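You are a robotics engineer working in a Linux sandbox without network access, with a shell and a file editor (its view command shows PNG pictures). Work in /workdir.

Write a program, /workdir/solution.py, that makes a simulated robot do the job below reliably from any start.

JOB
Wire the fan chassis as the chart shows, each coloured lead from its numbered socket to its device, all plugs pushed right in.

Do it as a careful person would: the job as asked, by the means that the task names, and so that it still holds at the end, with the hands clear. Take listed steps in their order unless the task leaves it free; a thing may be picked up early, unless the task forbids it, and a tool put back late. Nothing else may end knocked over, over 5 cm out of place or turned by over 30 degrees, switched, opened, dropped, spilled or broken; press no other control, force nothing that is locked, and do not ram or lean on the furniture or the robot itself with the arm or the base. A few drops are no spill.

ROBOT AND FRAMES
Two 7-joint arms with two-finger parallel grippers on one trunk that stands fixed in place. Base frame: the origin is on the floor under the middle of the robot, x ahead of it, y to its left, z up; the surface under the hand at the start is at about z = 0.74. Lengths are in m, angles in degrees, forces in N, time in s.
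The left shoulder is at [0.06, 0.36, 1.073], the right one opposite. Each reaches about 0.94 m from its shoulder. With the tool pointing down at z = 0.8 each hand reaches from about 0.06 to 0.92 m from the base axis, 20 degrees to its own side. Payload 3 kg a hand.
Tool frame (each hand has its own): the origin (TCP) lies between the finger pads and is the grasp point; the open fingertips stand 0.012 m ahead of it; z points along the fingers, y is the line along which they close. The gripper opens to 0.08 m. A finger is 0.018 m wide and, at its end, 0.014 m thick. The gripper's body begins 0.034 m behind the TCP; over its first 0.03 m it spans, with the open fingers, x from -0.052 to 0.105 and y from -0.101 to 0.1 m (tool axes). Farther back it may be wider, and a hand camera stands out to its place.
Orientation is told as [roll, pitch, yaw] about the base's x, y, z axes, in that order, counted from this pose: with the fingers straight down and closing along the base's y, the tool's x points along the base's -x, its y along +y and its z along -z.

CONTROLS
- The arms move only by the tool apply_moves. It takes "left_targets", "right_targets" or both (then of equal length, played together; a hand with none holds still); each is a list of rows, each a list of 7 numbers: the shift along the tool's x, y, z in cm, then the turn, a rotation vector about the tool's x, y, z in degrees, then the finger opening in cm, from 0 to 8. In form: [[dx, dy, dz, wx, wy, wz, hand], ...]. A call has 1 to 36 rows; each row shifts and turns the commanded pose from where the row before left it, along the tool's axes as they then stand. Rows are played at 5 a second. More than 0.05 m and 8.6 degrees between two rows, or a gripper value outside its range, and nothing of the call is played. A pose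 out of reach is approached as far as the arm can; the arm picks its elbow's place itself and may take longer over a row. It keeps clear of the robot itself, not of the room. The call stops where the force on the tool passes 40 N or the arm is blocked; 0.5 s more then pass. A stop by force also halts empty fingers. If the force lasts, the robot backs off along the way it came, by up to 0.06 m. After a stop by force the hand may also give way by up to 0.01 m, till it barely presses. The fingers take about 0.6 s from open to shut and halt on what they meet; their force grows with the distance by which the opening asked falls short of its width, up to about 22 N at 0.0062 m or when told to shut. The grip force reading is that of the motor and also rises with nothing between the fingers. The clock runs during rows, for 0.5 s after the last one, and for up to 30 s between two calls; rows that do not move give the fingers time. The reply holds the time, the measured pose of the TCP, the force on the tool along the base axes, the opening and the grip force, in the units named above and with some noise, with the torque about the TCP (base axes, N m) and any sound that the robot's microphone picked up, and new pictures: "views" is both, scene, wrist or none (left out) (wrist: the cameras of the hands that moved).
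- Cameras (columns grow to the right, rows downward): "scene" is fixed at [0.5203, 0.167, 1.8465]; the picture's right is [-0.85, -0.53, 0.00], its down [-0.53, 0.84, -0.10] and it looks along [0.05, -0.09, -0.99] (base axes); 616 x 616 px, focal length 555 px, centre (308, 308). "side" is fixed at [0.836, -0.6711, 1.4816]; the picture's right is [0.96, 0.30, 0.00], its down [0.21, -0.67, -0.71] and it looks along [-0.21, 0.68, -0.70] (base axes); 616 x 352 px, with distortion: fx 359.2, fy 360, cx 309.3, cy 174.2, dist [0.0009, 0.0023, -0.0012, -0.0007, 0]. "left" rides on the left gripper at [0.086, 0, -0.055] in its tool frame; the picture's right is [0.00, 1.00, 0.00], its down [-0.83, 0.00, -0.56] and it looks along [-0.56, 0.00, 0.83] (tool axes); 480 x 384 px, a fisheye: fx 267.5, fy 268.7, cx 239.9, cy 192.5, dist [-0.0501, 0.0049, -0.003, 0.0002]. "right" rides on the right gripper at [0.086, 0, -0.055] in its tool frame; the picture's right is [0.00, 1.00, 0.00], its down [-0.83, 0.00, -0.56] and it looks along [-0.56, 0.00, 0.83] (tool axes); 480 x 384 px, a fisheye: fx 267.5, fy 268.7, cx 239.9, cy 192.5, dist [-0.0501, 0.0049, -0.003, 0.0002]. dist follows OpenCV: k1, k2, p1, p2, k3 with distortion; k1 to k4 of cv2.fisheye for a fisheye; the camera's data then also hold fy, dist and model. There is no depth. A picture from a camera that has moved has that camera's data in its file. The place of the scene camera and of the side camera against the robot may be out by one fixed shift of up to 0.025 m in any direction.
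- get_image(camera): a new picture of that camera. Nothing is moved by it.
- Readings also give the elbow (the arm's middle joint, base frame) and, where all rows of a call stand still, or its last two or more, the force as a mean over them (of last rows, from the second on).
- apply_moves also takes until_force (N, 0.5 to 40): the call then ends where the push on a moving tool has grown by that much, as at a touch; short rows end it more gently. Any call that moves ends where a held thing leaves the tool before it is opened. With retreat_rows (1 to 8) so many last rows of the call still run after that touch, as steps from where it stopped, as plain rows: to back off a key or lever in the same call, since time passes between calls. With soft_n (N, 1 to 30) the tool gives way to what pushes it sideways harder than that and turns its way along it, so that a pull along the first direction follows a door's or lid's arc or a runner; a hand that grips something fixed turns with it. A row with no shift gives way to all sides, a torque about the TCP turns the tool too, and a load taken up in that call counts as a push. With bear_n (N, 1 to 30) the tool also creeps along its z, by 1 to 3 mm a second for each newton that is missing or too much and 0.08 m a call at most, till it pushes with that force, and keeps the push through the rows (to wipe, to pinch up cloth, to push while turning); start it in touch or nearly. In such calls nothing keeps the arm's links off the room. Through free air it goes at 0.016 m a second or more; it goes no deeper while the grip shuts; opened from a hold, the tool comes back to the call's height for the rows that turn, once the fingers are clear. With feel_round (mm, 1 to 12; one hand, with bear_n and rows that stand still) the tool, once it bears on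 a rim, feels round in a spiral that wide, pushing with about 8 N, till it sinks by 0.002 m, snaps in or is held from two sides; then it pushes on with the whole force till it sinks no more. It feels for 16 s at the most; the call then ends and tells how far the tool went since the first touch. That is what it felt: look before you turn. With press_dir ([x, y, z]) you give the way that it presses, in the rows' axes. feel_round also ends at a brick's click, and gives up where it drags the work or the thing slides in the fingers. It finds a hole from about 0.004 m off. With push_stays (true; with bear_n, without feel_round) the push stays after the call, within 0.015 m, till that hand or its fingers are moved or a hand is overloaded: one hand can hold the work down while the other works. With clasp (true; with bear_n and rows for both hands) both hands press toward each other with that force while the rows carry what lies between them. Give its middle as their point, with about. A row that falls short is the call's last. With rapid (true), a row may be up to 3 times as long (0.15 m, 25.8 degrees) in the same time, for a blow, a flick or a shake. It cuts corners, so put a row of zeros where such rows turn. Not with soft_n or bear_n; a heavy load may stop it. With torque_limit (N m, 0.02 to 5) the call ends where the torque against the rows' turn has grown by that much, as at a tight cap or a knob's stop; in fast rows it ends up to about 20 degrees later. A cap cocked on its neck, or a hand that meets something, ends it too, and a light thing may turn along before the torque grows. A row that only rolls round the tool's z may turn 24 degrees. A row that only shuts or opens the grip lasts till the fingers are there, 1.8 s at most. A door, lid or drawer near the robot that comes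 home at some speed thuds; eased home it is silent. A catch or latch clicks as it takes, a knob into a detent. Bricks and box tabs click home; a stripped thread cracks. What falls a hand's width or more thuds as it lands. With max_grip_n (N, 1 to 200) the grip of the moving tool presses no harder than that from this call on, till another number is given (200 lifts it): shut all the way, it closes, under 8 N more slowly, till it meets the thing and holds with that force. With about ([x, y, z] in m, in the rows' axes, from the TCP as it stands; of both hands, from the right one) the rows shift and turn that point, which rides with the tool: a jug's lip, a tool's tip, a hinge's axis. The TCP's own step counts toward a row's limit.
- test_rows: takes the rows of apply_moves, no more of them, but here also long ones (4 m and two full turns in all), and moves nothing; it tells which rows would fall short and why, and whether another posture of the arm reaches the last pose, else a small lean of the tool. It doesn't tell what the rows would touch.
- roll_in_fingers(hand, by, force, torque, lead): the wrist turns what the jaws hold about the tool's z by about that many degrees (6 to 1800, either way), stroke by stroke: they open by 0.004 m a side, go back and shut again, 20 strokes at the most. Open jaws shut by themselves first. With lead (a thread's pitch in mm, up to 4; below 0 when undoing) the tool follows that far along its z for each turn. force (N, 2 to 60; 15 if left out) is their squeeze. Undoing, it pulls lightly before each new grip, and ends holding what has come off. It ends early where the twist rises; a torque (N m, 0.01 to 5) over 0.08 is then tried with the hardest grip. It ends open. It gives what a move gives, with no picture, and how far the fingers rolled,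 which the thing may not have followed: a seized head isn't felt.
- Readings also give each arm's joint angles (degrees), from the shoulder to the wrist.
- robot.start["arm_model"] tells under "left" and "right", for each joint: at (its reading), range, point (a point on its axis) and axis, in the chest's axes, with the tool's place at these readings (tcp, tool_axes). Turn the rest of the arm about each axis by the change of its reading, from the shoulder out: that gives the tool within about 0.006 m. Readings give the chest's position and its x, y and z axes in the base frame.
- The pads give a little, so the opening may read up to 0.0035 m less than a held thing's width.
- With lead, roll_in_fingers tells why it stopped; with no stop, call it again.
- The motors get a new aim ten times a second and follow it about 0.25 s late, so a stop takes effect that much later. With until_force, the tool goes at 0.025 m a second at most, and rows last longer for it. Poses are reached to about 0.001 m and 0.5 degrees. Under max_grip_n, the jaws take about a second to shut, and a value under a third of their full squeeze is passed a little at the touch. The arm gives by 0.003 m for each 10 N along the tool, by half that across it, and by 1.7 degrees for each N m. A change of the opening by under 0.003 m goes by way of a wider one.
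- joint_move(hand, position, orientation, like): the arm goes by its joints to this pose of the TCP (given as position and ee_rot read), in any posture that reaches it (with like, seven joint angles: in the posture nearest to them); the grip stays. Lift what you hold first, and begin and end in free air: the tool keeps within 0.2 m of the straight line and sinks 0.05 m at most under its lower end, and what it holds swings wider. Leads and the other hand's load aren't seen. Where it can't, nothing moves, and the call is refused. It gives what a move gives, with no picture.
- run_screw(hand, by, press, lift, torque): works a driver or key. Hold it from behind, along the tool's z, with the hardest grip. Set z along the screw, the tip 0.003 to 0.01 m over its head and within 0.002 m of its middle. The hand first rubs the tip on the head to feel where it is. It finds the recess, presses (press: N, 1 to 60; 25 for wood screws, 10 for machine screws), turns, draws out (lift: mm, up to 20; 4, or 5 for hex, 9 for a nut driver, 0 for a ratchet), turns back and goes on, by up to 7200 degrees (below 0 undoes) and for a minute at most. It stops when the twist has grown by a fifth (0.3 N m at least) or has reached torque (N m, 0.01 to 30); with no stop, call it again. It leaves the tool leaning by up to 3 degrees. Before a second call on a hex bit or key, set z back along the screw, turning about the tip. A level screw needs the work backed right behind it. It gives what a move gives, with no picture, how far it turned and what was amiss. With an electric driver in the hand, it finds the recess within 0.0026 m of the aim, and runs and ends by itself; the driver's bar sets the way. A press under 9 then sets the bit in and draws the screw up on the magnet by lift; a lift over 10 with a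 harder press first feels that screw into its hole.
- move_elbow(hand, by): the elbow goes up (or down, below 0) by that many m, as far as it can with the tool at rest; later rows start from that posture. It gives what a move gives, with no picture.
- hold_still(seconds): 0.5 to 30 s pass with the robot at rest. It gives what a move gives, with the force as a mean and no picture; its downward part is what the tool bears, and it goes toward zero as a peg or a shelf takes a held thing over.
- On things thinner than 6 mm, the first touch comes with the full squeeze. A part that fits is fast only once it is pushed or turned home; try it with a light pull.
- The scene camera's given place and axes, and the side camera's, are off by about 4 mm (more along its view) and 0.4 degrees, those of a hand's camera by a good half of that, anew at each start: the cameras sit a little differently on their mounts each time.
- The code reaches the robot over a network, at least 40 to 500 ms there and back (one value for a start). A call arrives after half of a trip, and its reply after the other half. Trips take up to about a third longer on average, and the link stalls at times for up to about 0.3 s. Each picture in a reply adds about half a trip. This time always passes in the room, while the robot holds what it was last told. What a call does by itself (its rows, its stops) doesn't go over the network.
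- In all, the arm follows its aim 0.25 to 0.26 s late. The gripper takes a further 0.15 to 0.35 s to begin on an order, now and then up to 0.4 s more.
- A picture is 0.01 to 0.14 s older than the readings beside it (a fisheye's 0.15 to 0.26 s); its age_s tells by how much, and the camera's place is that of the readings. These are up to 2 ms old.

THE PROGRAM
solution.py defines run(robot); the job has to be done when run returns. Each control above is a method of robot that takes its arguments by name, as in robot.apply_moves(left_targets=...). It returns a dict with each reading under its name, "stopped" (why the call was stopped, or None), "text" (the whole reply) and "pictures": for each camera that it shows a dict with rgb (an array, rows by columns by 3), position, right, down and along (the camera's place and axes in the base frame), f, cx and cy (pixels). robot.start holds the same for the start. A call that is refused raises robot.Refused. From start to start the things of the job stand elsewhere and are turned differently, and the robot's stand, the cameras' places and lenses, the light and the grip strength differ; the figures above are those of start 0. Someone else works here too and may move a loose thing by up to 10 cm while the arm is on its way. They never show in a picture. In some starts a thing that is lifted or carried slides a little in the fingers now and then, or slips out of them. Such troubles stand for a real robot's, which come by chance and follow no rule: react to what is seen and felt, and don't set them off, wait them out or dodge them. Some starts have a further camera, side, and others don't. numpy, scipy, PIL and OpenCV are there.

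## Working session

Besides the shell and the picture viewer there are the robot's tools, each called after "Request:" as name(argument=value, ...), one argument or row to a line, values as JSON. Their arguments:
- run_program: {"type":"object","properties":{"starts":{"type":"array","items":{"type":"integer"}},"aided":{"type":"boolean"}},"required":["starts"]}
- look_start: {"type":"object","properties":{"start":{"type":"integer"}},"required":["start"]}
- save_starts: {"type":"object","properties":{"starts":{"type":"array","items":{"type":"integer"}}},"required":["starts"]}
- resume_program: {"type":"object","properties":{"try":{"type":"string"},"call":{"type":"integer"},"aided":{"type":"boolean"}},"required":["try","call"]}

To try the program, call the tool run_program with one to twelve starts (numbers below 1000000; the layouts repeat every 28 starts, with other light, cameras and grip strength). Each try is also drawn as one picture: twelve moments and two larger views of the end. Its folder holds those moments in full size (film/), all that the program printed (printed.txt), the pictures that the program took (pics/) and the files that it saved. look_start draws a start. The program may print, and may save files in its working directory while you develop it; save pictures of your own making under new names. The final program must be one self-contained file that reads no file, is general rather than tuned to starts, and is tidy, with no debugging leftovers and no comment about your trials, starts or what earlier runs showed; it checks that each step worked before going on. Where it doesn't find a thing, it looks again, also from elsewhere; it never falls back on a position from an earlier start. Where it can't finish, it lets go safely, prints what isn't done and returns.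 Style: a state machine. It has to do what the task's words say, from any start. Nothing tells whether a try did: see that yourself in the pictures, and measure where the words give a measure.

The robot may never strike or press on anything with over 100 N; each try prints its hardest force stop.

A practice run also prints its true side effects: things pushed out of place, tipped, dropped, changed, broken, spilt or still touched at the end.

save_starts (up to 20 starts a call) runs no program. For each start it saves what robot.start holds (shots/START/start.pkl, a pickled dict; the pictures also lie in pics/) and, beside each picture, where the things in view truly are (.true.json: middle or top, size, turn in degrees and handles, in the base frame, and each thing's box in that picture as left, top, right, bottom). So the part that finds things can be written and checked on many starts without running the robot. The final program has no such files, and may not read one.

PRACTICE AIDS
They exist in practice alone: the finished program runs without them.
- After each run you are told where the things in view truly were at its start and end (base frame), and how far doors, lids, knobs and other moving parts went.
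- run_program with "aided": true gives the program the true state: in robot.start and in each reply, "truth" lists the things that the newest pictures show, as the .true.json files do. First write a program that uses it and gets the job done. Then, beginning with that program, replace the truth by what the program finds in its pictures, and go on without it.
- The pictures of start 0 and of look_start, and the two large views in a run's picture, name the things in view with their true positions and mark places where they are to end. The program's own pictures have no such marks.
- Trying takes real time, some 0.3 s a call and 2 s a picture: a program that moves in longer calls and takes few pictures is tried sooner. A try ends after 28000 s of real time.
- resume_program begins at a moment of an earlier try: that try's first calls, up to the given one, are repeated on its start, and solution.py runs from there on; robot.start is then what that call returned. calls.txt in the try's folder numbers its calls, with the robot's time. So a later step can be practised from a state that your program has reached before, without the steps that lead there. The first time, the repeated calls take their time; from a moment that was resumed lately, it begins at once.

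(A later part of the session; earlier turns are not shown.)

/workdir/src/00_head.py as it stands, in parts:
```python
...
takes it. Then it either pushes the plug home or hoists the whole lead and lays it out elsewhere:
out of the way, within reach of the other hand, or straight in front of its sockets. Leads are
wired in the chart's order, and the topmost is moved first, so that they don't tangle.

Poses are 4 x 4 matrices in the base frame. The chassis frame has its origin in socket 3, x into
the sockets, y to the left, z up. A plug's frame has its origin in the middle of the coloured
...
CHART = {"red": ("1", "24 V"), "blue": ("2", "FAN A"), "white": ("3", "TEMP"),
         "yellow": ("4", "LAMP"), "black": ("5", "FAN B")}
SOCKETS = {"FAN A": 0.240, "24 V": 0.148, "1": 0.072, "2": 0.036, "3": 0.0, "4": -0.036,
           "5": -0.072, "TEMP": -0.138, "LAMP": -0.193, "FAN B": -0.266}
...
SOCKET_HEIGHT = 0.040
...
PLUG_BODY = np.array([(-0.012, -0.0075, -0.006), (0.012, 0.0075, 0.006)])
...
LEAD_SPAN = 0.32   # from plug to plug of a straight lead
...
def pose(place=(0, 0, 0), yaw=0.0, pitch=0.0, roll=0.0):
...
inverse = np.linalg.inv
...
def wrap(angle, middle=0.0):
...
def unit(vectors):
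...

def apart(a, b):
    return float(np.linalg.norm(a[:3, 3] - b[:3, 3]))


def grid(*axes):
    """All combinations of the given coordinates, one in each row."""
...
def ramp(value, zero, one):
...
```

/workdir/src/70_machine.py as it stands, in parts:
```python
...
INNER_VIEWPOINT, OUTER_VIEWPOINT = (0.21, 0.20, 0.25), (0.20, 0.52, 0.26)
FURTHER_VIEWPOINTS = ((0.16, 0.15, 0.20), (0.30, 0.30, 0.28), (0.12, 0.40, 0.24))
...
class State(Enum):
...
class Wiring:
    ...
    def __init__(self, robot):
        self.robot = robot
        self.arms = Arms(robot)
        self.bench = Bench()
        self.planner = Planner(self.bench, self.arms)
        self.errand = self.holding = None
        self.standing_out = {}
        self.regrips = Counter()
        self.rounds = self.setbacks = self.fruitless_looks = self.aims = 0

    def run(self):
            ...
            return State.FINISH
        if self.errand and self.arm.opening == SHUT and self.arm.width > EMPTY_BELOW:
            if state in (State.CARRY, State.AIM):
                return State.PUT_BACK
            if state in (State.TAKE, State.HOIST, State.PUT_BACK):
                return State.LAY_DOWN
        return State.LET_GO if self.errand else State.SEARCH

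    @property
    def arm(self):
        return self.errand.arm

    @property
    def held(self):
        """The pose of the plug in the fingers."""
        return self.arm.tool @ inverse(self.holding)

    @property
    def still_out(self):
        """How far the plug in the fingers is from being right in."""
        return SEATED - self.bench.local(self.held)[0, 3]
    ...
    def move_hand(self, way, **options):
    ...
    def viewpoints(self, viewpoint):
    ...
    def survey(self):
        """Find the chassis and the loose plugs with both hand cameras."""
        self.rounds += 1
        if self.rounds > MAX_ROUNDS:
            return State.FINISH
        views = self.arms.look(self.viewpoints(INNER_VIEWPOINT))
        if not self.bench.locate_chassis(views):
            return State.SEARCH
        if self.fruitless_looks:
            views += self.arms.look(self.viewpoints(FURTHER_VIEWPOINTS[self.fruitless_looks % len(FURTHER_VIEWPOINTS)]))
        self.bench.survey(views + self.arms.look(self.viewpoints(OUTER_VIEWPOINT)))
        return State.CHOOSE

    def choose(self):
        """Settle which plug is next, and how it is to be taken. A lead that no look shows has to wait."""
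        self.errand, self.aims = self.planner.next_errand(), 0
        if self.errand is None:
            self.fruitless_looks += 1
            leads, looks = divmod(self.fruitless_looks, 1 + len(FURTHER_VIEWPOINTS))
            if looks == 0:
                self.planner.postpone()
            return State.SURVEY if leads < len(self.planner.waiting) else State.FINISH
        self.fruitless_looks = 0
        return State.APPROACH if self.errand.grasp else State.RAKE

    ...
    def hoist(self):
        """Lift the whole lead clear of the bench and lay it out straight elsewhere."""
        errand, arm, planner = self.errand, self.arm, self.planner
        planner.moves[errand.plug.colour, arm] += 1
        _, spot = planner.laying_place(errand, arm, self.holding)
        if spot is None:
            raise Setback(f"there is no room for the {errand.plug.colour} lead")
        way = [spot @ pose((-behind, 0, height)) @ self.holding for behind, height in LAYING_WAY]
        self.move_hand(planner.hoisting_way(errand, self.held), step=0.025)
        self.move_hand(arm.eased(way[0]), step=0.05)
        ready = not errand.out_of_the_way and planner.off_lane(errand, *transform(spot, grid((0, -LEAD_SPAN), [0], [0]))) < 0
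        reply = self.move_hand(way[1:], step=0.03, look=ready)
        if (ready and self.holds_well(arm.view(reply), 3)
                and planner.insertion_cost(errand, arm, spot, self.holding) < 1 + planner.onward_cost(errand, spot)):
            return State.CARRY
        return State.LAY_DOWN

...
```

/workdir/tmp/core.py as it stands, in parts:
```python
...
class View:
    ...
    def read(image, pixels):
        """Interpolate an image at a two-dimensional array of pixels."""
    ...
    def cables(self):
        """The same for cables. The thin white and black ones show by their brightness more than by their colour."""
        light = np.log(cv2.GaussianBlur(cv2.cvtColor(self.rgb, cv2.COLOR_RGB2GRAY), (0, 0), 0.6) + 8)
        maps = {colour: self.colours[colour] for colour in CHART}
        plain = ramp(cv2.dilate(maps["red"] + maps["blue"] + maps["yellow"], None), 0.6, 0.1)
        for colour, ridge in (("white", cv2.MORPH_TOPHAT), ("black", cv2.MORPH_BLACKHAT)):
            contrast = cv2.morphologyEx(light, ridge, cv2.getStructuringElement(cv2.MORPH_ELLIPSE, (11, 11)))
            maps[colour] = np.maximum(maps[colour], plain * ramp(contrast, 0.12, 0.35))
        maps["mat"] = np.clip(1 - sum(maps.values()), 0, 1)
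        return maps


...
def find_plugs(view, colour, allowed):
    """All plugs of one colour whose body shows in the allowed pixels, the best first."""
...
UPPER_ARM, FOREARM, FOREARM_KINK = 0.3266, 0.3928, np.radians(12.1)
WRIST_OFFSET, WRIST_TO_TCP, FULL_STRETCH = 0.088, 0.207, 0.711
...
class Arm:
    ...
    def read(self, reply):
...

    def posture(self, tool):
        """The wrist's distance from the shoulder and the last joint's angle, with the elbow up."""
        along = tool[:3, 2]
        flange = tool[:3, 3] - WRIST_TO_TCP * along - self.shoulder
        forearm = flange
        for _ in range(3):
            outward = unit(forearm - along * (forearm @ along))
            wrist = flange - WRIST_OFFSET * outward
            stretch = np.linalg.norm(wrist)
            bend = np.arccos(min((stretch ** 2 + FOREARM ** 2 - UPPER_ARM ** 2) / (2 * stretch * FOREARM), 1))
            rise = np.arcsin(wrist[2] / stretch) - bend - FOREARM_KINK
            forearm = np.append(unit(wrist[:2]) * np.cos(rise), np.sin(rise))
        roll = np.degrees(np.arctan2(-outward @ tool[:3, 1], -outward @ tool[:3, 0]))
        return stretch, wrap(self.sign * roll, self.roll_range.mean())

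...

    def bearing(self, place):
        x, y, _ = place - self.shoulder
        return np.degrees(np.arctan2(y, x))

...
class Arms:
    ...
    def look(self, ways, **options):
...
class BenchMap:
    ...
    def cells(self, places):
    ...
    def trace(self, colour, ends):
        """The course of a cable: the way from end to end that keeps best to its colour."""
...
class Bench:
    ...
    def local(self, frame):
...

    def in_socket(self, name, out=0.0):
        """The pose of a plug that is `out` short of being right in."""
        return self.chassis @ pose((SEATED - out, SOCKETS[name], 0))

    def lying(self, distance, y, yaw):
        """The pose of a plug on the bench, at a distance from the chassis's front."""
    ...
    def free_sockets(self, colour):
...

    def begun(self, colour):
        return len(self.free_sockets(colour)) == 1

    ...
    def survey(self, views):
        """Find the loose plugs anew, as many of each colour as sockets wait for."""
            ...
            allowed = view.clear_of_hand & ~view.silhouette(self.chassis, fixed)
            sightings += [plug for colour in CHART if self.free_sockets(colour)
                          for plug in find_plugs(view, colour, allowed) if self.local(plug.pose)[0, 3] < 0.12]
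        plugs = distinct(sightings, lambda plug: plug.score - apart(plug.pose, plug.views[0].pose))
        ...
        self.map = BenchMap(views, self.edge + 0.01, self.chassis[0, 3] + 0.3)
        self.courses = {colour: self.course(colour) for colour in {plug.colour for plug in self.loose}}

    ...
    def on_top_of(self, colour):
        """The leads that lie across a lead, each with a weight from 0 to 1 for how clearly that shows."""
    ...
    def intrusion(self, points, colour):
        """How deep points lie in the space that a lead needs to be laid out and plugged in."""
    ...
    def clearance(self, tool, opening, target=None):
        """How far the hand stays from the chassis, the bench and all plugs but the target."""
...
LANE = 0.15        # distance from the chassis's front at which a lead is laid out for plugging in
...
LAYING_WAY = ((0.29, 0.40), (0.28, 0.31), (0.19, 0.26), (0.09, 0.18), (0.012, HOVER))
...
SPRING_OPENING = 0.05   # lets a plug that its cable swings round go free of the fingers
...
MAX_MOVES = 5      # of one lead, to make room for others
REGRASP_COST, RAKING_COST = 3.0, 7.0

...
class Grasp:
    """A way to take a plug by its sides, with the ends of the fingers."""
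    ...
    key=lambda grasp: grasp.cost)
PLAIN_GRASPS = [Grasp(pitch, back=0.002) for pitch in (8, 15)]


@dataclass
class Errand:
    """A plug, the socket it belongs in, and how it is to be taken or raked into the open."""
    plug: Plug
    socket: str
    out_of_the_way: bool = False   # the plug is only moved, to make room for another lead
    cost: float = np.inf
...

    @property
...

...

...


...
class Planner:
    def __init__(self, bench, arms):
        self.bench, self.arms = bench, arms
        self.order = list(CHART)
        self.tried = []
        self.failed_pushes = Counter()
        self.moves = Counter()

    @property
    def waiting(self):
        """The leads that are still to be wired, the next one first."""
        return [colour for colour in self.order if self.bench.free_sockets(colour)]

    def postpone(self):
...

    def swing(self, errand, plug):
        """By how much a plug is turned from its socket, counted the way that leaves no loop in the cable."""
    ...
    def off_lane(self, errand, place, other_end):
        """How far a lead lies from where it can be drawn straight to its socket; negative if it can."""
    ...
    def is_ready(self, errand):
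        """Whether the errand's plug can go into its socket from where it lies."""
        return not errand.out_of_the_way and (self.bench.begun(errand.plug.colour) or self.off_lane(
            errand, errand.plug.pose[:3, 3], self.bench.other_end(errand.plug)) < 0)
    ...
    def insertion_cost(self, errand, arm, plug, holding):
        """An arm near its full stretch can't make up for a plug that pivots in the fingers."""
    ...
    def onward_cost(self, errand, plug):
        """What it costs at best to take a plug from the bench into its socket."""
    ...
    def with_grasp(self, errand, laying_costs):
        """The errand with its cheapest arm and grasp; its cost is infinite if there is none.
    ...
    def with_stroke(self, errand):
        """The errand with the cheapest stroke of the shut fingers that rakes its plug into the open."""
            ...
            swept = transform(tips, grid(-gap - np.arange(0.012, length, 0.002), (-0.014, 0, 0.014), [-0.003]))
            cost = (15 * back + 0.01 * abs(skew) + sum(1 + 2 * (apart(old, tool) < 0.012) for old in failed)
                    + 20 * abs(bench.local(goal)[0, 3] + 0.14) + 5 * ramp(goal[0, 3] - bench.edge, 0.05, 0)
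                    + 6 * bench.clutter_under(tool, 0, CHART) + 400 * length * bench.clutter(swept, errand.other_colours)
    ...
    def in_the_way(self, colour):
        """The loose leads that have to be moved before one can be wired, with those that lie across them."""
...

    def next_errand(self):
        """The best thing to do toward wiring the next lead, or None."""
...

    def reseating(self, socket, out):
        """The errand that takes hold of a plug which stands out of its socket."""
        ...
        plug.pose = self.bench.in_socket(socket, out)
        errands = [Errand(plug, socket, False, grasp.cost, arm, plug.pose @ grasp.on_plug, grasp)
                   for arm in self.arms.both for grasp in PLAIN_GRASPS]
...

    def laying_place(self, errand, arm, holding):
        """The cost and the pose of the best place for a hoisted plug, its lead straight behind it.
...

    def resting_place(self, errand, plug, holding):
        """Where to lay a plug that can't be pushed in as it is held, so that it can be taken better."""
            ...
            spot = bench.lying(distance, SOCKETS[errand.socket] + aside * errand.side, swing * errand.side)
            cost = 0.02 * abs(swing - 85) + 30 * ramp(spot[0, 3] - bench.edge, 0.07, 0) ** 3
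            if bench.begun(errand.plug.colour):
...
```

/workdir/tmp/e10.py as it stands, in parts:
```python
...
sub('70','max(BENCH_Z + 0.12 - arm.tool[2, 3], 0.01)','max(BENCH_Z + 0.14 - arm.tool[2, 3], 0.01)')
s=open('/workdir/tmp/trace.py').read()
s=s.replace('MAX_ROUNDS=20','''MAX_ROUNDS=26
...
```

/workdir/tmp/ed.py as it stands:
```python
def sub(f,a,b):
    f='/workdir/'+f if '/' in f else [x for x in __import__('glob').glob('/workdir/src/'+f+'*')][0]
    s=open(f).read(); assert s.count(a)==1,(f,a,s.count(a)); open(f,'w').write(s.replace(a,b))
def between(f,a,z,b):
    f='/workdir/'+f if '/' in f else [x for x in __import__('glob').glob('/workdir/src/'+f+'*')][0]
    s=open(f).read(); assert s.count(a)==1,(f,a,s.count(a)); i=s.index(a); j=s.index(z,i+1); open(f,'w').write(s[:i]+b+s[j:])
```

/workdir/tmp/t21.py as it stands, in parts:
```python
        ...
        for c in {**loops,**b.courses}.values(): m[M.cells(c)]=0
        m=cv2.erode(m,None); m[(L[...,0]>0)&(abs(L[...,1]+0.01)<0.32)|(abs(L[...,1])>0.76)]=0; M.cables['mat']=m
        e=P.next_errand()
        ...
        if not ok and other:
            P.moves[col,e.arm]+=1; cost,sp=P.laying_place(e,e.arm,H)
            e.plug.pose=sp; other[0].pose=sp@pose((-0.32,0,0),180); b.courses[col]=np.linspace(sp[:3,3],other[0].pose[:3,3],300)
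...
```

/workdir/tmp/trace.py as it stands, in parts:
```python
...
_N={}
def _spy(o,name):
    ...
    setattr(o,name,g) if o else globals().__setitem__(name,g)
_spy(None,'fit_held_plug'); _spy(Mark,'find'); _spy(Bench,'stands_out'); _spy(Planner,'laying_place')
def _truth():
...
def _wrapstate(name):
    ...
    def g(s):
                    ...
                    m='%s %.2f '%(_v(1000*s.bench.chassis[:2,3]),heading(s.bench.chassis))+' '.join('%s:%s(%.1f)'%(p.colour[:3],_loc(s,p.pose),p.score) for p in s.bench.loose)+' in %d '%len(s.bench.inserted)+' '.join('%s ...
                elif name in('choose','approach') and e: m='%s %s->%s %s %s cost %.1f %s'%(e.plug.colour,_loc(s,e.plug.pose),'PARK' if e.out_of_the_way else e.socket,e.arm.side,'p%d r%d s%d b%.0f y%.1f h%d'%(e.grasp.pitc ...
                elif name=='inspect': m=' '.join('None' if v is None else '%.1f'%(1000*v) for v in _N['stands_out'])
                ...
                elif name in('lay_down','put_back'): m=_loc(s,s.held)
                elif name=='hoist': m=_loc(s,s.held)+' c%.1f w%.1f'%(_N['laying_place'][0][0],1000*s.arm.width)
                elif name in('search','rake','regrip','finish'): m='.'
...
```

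```bash
cd /workdir && cat > tmp/e11.py <<'EOF'
from ed import *
between('00','out of the way, within reach','Poses are 4','''out of the way, within reach of the other hand, or straight in front of its sockets. Of leads that
cross, the topmost is moved first, and no lead is plugged in over a loose one.

''')
sub('00','''def apart(a, b):''','''def dot(a, b):
    return (a * b).sum(-1, keepdims=True)


def apart(a, b):''')
between('40','    def posture(self, tool):','    def bearing','''    def posture(self, tools):
        """The wrist's distance from the shoulder and the last joint's angle, with the elbow up."""
        along = tools[..., :3, 2]
        forearm = flange = tools[..., :3, 3] - WRIST_TO_TCP * along - self.shoulder
        for _ in range(3):
            outward = unit(forearm - along * dot(forearm, along))
            wrist = flange - WRIST_OFFSET * outward
            stretch = np.sqrt(dot(wrist, wrist))
            bend = np.arccos(np.minimum((stretch ** 2 + FOREARM ** 2 - UPPER_ARM ** 2) / (2 * stretch * FOREARM), 1))
            rise = np.arcsin(wrist[..., 2:] / stretch) - bend - FOREARM_KINK
            forearm = np.concatenate([unit(wrist[..., :2]) * np.cos(rise), np.sin(rise)], -1)
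        roll = np.degrees(np.arctan2(-dot(outward, tools[..., :3, 1]), -dot(outward, tools[..., :3, 0])))
        return stretch[..., 0], wrap(self.sign * roll[..., 0], self.roll_range.mean())

    def reaches(self, tools, spare=0.0, spare_turn=4):
        stretch, roll = self.posture(tools)
        return ((0.25 < stretch) & (stretch < FULL_STRETCH - spare)
                & (np.abs(roll - self.roll_range.mean()) < np.ptp(self.roll_range) / 2 - spare_turn))

''')
sub('50','''    def begun(self, colour):''','''    @property
    def waiting(self):
        return [colour for colour in CHART if self.free_sockets(colour)]

    def begun(self, colour):''')
sub('50','''            sightings += [plug for colour in CHART if self.free_sockets(colour)
                          for plug in find_plugs(view, colour, allowed) if self.local(plug.pose)[0, 3] < 0.12]''','''            sightings += [plug for colour in self.waiting for plug in find_plugs(view, colour, allowed)
                          if not self.behind_chassis(plug.pose)]''')
sub('50','''    def in_socket(self, name, out=0.0):''','''    def behind_chassis(self, frame):
        x, y, _ = self.local(frame)[:3, 3]
        return x > (0.1 if abs(y) < 0.35 else 0.25)

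    def in_socket(self, name, out=0.0):''')
sub('50','''for colour in {plug.colour for plug in self.loose}}''','''for colour in CHART
                        if any(plug.colour == colour for plug in self.loose)}''')
between('60','''        self.order = list(CHART)''','    def swing(','''        self.tried = []
        self.failed_pushes = Counter()
        self.moves = Counter()

    def own_arm(self, errand):
        """The arm on the side where a loose lead's device is."""
        return next(arm for arm in self.arms.both if arm.sign != errand.side)

''')
sub('60','''    out_of_the_way: bool = False   # the plug is only moved, to make room for another lead''','''    room_for: str = None   # the lead that this one is only moved out of the way of''')
sub('60','return not errand.out_of_the_way and (','return not errand.room_for and (')
sub('60','Errand(plug, socket, False,','Errand(plug, socket, None,')
sub('60','''PLAIN_GRASPS = [Grasp(pitch, back=0.002) for pitch in (8, 15)]
''','''PLAIN_GRASPS = [Grasp(pitch, back=0.002) for pitch in (8, 15)]
# The poses, in the chassis frame, that are considered for laying a hoisted plug down.
SPOTS = (np.array([pose(place) for place in grid(np.arange(-0.285, 0.16, 0.015), np.arange(-0.75, 0.751, 0.025),
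                                                 [PLUG_BODY[1, 2] - SOCKET_HEIGHT])])[:, None]
         @ np.array([pose(yaw=yaw) for yaw in range(0, 360, 10)])).reshape(-1, 4, 4)
''')
between('60','    def next_errand(self):','    def reseating','''    def best_errand(self, colour, room_for):
        """The cheapest way to take one of a lead's plugs, or else to rake one free."""
        bench = self.bench
        errands = [Errand(plug, bench.free_sockets(colour)[0], room_for) for plug in bench.loose if plug.colour == colour]
        laying_costs = dict.fromkeys(self.arms.both, 0)
        if not bench.begun(colour):
            helper = self.arms.other(self.own_arm(errands[0]))
            if room_for or self.lane_place(errands[0], helper, PLAIN_GRASPS[0].holding) is None:
                laying_costs[helper] = HAND_OVER_COST
            laying_costs[helper] += self.moves[colour, helper]
        options = [self.with_grasp(errand, laying_costs) for errand in errands]
        if min(option.cost for option in options) > RAKING_COST:
            options += [self.with_stroke(errand) for errand in errands]
        return min(options, key=lambda option: option.cost + 5 * ramp(option.plug.score, 1.6, 0.4))

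    def next_errand(self):
        """What to do toward wiring the lead that is begun, or that the fewest others hinder; None if nothing."""
        bench = self.bench
        hindering = {colour: self.in_the_way(colour) for colour in bench.courses}
        for colour in sorted(hindering, key=lambda colour: (not bench.begun(colour), len(hindering[colour]))):
            cover = {other: 15 * sum(bench.on_top_of(other).values()) for other in sorted(hindering[colour])}
            errand = min((self.best_errand(other, colour) for other in cover), default=None,
                         key=lambda errand: errand.cost + cover[errand.plug.colour])
            if errand is None or errand.cost == np.inf:
                errand = self.best_errand(colour, None)
            if errand.cost < np.inf:
                return errand
        return None

''')
sub('60','cost = (15 * back','cost = (RAKING_COST + 15 * back')
sub('60','REGRASP_COST, RAKING_COST = 3.0, 7.0','HAND_OVER_COST, REGRASP_COST, RAKING_COST = 1.5, 3.0, 7.0')
between('60','    def laying_place(','    def resting_place','''    def layable(self, arm, holding, spots):
        """Those of some poses in the chassis frame that an arm can lay a hoisted plug in, with points along the lead."""
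        spots = self.bench.chassis @ spots
        first, last = (spots @ (pose((-behind, 0, height)) @ holding) for behind, height in (LAYING_WAY[0], (0, 0)))
        spots = spots[arm.reaches(first, 0.003) & arm.reaches(last, 0.005)
                      & (np.abs(arm.posture(first)[1] - arm.posture(last)[1]) < 90)]
        return spots, spots[:, None, :3, 3] + np.linspace(0.02, -LEAD_SPAN - 0.02, 19)[:, None] * spots[:, None, :3, 0]

    def edge_cost(self, x):
        return 30 * ramp(x - self.bench.edge, 0.07, 0) ** 3

    def cheapest(self, errand, holding, spots, costs, further_cost=lambda spot: 0):
        """The cheapest spot at which the hand keeps clear of the chassis and of other plugs, or None."""
        best, best_cost = None, 25
        for index in np.argsort(costs)[:300]:
            if costs[index] >= best_cost:
                break
            if self.bench.clearance(spots[index] @ holding, SPRING_OPENING, errand.plug) > 0.006:
                cost = costs[index] + further_cost(spots[index])
                if cost < best_cost:
                    best, best_cost = spots[index], cost
        return best

    def lane_place(self, errand, arm, holding):
        """Where to lay a hoisted plug so that it can go straight on into its socket, or None."""
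        bench = self.bench
        off_best = inverse(bench.local(bench.lying(LANE, SOCKETS[errand.socket], 87 * errand.side))) @ SPOTS
        near = (off_best[:, 0, 0] > 0.9) & (np.linalg.norm(off_best[:, :2, 3], axis=1) < 0.2)
        spots, lines = self.layable(arm, holding, SPOTS[near])
        room, _ = bench.map.room(bench.courses[errand.plug.colour])
        off_best = inverse(bench.lying(LANE, SOCKETS[errand.socket], 87 * errand.side)) @ spots
        costs = (np.where(self.off_lane(errand, lines[:, 1], lines[:, -2]) < -0.012, 0, np.inf)
                 + 3 * np.linalg.norm(off_best[:, :2, 3], axis=1) + np.abs(off_best[:, 1, 0])
                 + 3 * ramp(room[bench.map.cells(lines[:, -7:])].min(1), 0.04, 0) + self.edge_cost(lines[..., 0].min(1)))

        def further_cost(spot):
            crowded = 3 * ramp(room[bench.map.cells(spot[:3, 3])], 0.04, 0)
            return min(self.insertion_cost(errand, arm, spot, holding), 1 + crowded + self.onward_cost(errand, spot))

        return self.cheapest(errand, holding, spots, costs, further_cost)

    def waiting_place(self, errand, arm, holding):
        """Where to lay a hoisted plug for its own arm to take: that arm keeps clear of other leads' lanes."""
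        bench, colour, own_arm = self.bench, errand.plug.colour, self.own_arm(errand)
        spots, lines = self.layable(arm, holding, SPOTS)
        room, elbow_room = (image[bench.map.cells(lines)] for image in bench.map.room(bench.courses[colour]))
        retaking = [np.where(own_arm.reaches(spots @ (end @ PLAIN_GRASPS[0].on_plug), 0.025, 15), 0, 10)
                    + 3 * ramp(room[:, index], 0.04, 0) + 3 * ramp(elbow_room[:, index], 0.115, 0.07)
                    for index, end in ((1, pose()), (-2, pose((-LEAD_SPAN, 0, 0), 180)))]
        costs = (np.min(retaking, 0) + 0.05 * np.max(retaking, 0) + self.edge_cost(lines[..., 0].min(1))
                 + 3 * ramp(room, 0.05, 0).mean(1) + 2 * ramp(room[:, (1, -2)], 0.03, 0).sum(1)
                 + 20 * ramp(elbow_room.min(1), 0.05, 0) + 8 * ramp(elbow_room[:, 1], 0.115, 0.07)
                 + np.linalg.norm(lines[:, 9] - bench.lying(LANE, 0.4 * own_arm.sign, 0)[:3, 3], axis=1))
        if arm is own_arm:
            costs += 6 * ramp(room.min(1), 0.035, 0.005)
            for other in set(bench.waiting) - {colour}:
                costs += (8 if other == errand.room_for else 2) * ramp(bench.intrusion(lines, other).max(1), -0.035, 0)
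        return self.cheapest(errand, holding, spots, costs)

''')
sub('60','30 * ramp(spot[0, 3] - bench.edge, 0.07, 0) ** 3','self.edge_cost(spot[0, 3])')
sub('60','5 * ramp(goal[0, 3] - bench.edge, 0.05, 0)','self.edge_cost(goal[0, 3])')
between('70','''        _, spot = planner.laying_place''','''        if spot is None''','''        spot = None if errand.room_for else planner.lane_place(errand, arm, self.holding)
        ready = spot is not None
        if not ready:
            spot = planner.waiting_place(errand, arm, self.holding)
''')
between('70','''        ready = not errand.out_of_the_way''','''        reply = self.move_hand(way[1:]''','')
between('70','''        if self.fruitless_looks:''','''        return State.APPROACH if''','''        if self.further_looks:
            views += self.arms.look(self.viewpoints(FURTHER_VIEWPOINTS[self.further_looks - 1]))
        self.bench.survey(views + self.arms.look(self.viewpoints(OUTER_VIEWPOINT)))
        return State.CHOOSE

    def choose(self):
        """Settle which plug is next, and how it is to be taken; look from elsewhere while a lead is missing."""
        self.errand, self.aims = self.planner.next_errand(), 0
        missing = set(self.bench.waiting) - set(self.bench.courses)
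        if (missing - self.missing or self.errand is None) and self.further_looks < len(FURTHER_VIEWPOINTS):
            self.further_looks += 1
            return State.SURVEY
        if self.errand is None:
            return State.FINISH
        self.missing, self.further_looks = missing, 0
''')
sub('70','self.fruitless_looks = self.aims = 0','self.further_looks = self.aims = 0')
sub('70','''        self.regrips = Counter()
''','''        self.regrips = Counter()
        self.missing = set()
''')
s=open('/workdir/src/70_machine.py').read().replace('self.planner.waiting','self.bench.waiting'); open('/workdir/src/70_machine.py','w').write(s)
s=open('/workdir/tmp/trace.py').read().replace("; _spy(Planner,'laying_place')","").replace("' c%.1f w%.1f'%(_N['laying_place'][0][0],1000*s.arm.width)","' w%.1f'%(1000*s.arm.width)").replace("'PARK' if e.out_of_the_way","'for '+e.room_for if e.room_for"); open('/workdir/tmp/trace.py','w').write(s)
sub('tmp/t21.py',"cost,sp=P.laying_place(e,e.arm,H)","""cost=0; sp=None if e.room_for else P.lane_place(e,e.arm,H)
            if sp is None: sp=P.waiting_place(e,e.arm,H)
            if sp is None: s+=c+'NOROOM'; break""")
sub('tmp/t21.py',"(abs(L[...,1])>0.76)","(abs(L[...,1]+0.02)>0.78)")
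EOF
python3 tmp/e11.py && tmp/build.sh tmp/trace.py && (timeout 500 python3 tmp/t21.py $(seq 0 2 27) & timeout 500 python3 tmp/t21.py $(seq 1 2 27); wait) 2>&1 | sort -n | cut -c1-220
```

```text
0: kR*[27,-62,-150] yRg1.4*[1,-55,30] rL*+ rL+ bL*+ bL+ wR* wL+ wL+ yR* yL+ yR+ kR*+ kR+  n=14 4s
1: kR*[7,-45,40] yRg1.3*[1,-47,40] rL*+ rR+ wR*[28,-52,-100] bL*[7,55,80] bL*+ bR+ wR*+ wR+ yR*+ yR+ kR*+ kR+  n=14 3s
2: yR*[12,-47,160] kRg1.3*[10,-52,150] rL+ rL+ bL*+ bL+ wR*+ wL+ yR*+ yL+ kR*+ kL+  n=12 2s
3: yL!UNDER*[19,-42,-90] kRg1.0*[-14,-65,-20] rL+ rL+ bR*[21,15,110] bL*+ bL+ wL+ wL+ yR+ yL+ kR*+ kR+  n=13 4s
4: rL*[12,60,150] bR*[18,8,90] bL*[-14,53,-30] wR*+ wL+ yL*[18,-32,-90] yR+ yR+ kR*[12,-55,-80] rL*+ rL+ bL*+ bL+ kR*+ kR+  n=15 4s
5: yR*[10,-50,140] kR*[-14,-65,-40] rL+ rL+ bLg1.7*+ bL+ wR+ wL+ yR*+ yL+ kR*+ kR+  n=12 2s
6: rL*[-11,43,-50] yR*[9,-68,-60] kR*[27,-45,120] rL*+ rL+ bL*+ bL+ wR+ wR+ yR*+ yR+ kR*+ kR+  n=13 4s
7: bLg1.3*[13,38,-100] kL^*[17,-10,-100] kR*+ kR+ rL*[13,23,-110] wR+ wR+ yL*[21,-15,-100] yR*+ yR+ bL*[-11,43,-50] rL*+ rL+ bL*+ bL+  n=15 3s
8: kRg1.0*[19,-47,150] yRg1.7*[22,-40,90] rL*+ rL+ bL*+ bL+ wR*+ wL+ yR*+ yR+ kR*+ kR+  n=12 2s
9: kR*[24,-45,120] yL*[14,-30,-70] rL*+ rL+ bLg1.3*+ bL+ yLg1.3+ yRg0.9+ wLg1.7+ wL+ kR* kL+ kR+  n=13 5s
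10: rL*[1,45,-50] kR*[15,-45,120] yRg1.1*[-5,-67,-60] bL*+ bL+ rL*+ rL+ wL+ wL+ yR* yL+ yR+ kR* kLg0.9+ kR+  n=15 3s
11: bL*[-15,58,20] wR*+ wL+ yR*+ yL+ kR*+ kR+ rL*+ rL+ bL*+ bL+  n=11 1s
12: bL*[6,53,80] wLg1.1+ wR+ yR!UNDERg1.1*[22,-55,-90] yR* yL+ yR+ kL*[24,-32,-100] kR* kR+ kR+ bL*[-6,43,-50] rL*+ rL+ bL*+ bL+  n=16 5s
13: kR*[10,-45,130] yL*[15,-20,-90] yR^*[-14,-47,50] rL*+ rL+ bR*[21,20,100] bL*+ bL+ wR*+ wR+ yR*+ yR+ kR*+ kR+  n=14 4s
14: wR*[-5,-45,60] bL*[21,33,-90] yRg1.6*[15,-40,90] yR*+ yR+ kL*[18,-15,-90] kR*+ kR+ rL+ rL+ bL*+ bL+ wR*+ wR+  n=14 4s
15: wR*[-11,-68,-30] bL*[-5,45,-50] yR*[18,-45,180] wR*+ wR+ yR*+ yR+ rL*[22,25,-90] kR*+ kR+ rL+ rL+ bL*+ bL+  n=14 4s
16: wR*[-3,-45,60] bL*[-14,43,-50] wR*+ wR+ yL*[16,-27,-90] yR*+ yR+ kR* rL*+ rL+ bL*+ bL+ kR+ kR+  n=14 3s
17: kR*[-8,-68,-40] yL*[13,-27,-90] yR*[-11,-62,-50] rL*+ rL+ bL*+ bL+ wR+ wL+ yR*+ yR+ kR*+ kR+  n=13 3s
18: kR*[-15,-52,10] yR*[-15,-65,0] rL+ rL+ wR*[-15,-45,10] bL* bL+ bL+ wR*+ wL+ yR*+ yL+ kR*+ kR+  n=14 3s
19: rL*[15,25,-100] kR*[9,-42,70] yRg1.3*[-0,-45,60] rL*+ rL+ wR*[22,-65,-90] bL*[12,55,90] bL*+ bL+ wR*+ wR+ yR*+ yR+ kR*+ kR+  n=15 5s
20: bLg1.3*[-15,43,-30] wR+ wL+ yL*[24,-35,-100] yR+ yR+ rL*[-15,50,-30] kR*+ kR+ rL*+ rL+ bL*+ bL+  n=13 3s
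21: rL*[-14,60,30] yR*[26,-62,170] kR*[29,-57,-100] rL*+ rL+ bL*+ bL+ wR*+ wL+ yR*+ yL+ kR*+ kR+  n=13 3s
22: kR*[12,-45,120] yL*[15,-27,-90] yR*[-6,-68,-60] rL*+ rL+ bL* bL+ bL+ wR* wL+ wL+ yR* yL+ yR+ kR*+ kR+  n=16 3s
23: yR!UNDER*[12,-47,170] rL+ rL+ bR*[18,13,90] bL*+ bL+ wR*[10,-55,160] wR*+ wL+ yR*+ yL+ kR*[6,-55,-70] kR*+ kL+  n=14 3s
24: kL*[13,-20,-80] kR*[-8,-55,-20] yRg1.7*[-5,-65,-30] rL*+ rL+ bL*[12,55,80] bL*+ bL+ wR+ wL+ yR*+ yR+ kR*+ kR+  n=14 5s
25: bL*[20,48,-140] yRg1.7*[-5,-68,-40] wR+ wR+ yR*+ yR+ rL*[-8,58,30] kRg1.1*+ kR+ rL*+ rL+ bL*+ bL+  n=13 3s
26: yR*[9,-52,150] bLg1.3*[-3,45,-40] wR*+ wL+ yR^*+ yL+ kR!UNDER*[3,-55,-70] rL+ rL+ bL*+ bL+ kR*+ kL+  n=13 3s
27: yL*[16,-37,-80] kR*[16,-45,180] rL*+ rL+ bL*+ bL+ yR*[-15,-62,-20] wR* wL+ wL+ yR*+ yL+ kR*+ kR+  n=14 3s
```

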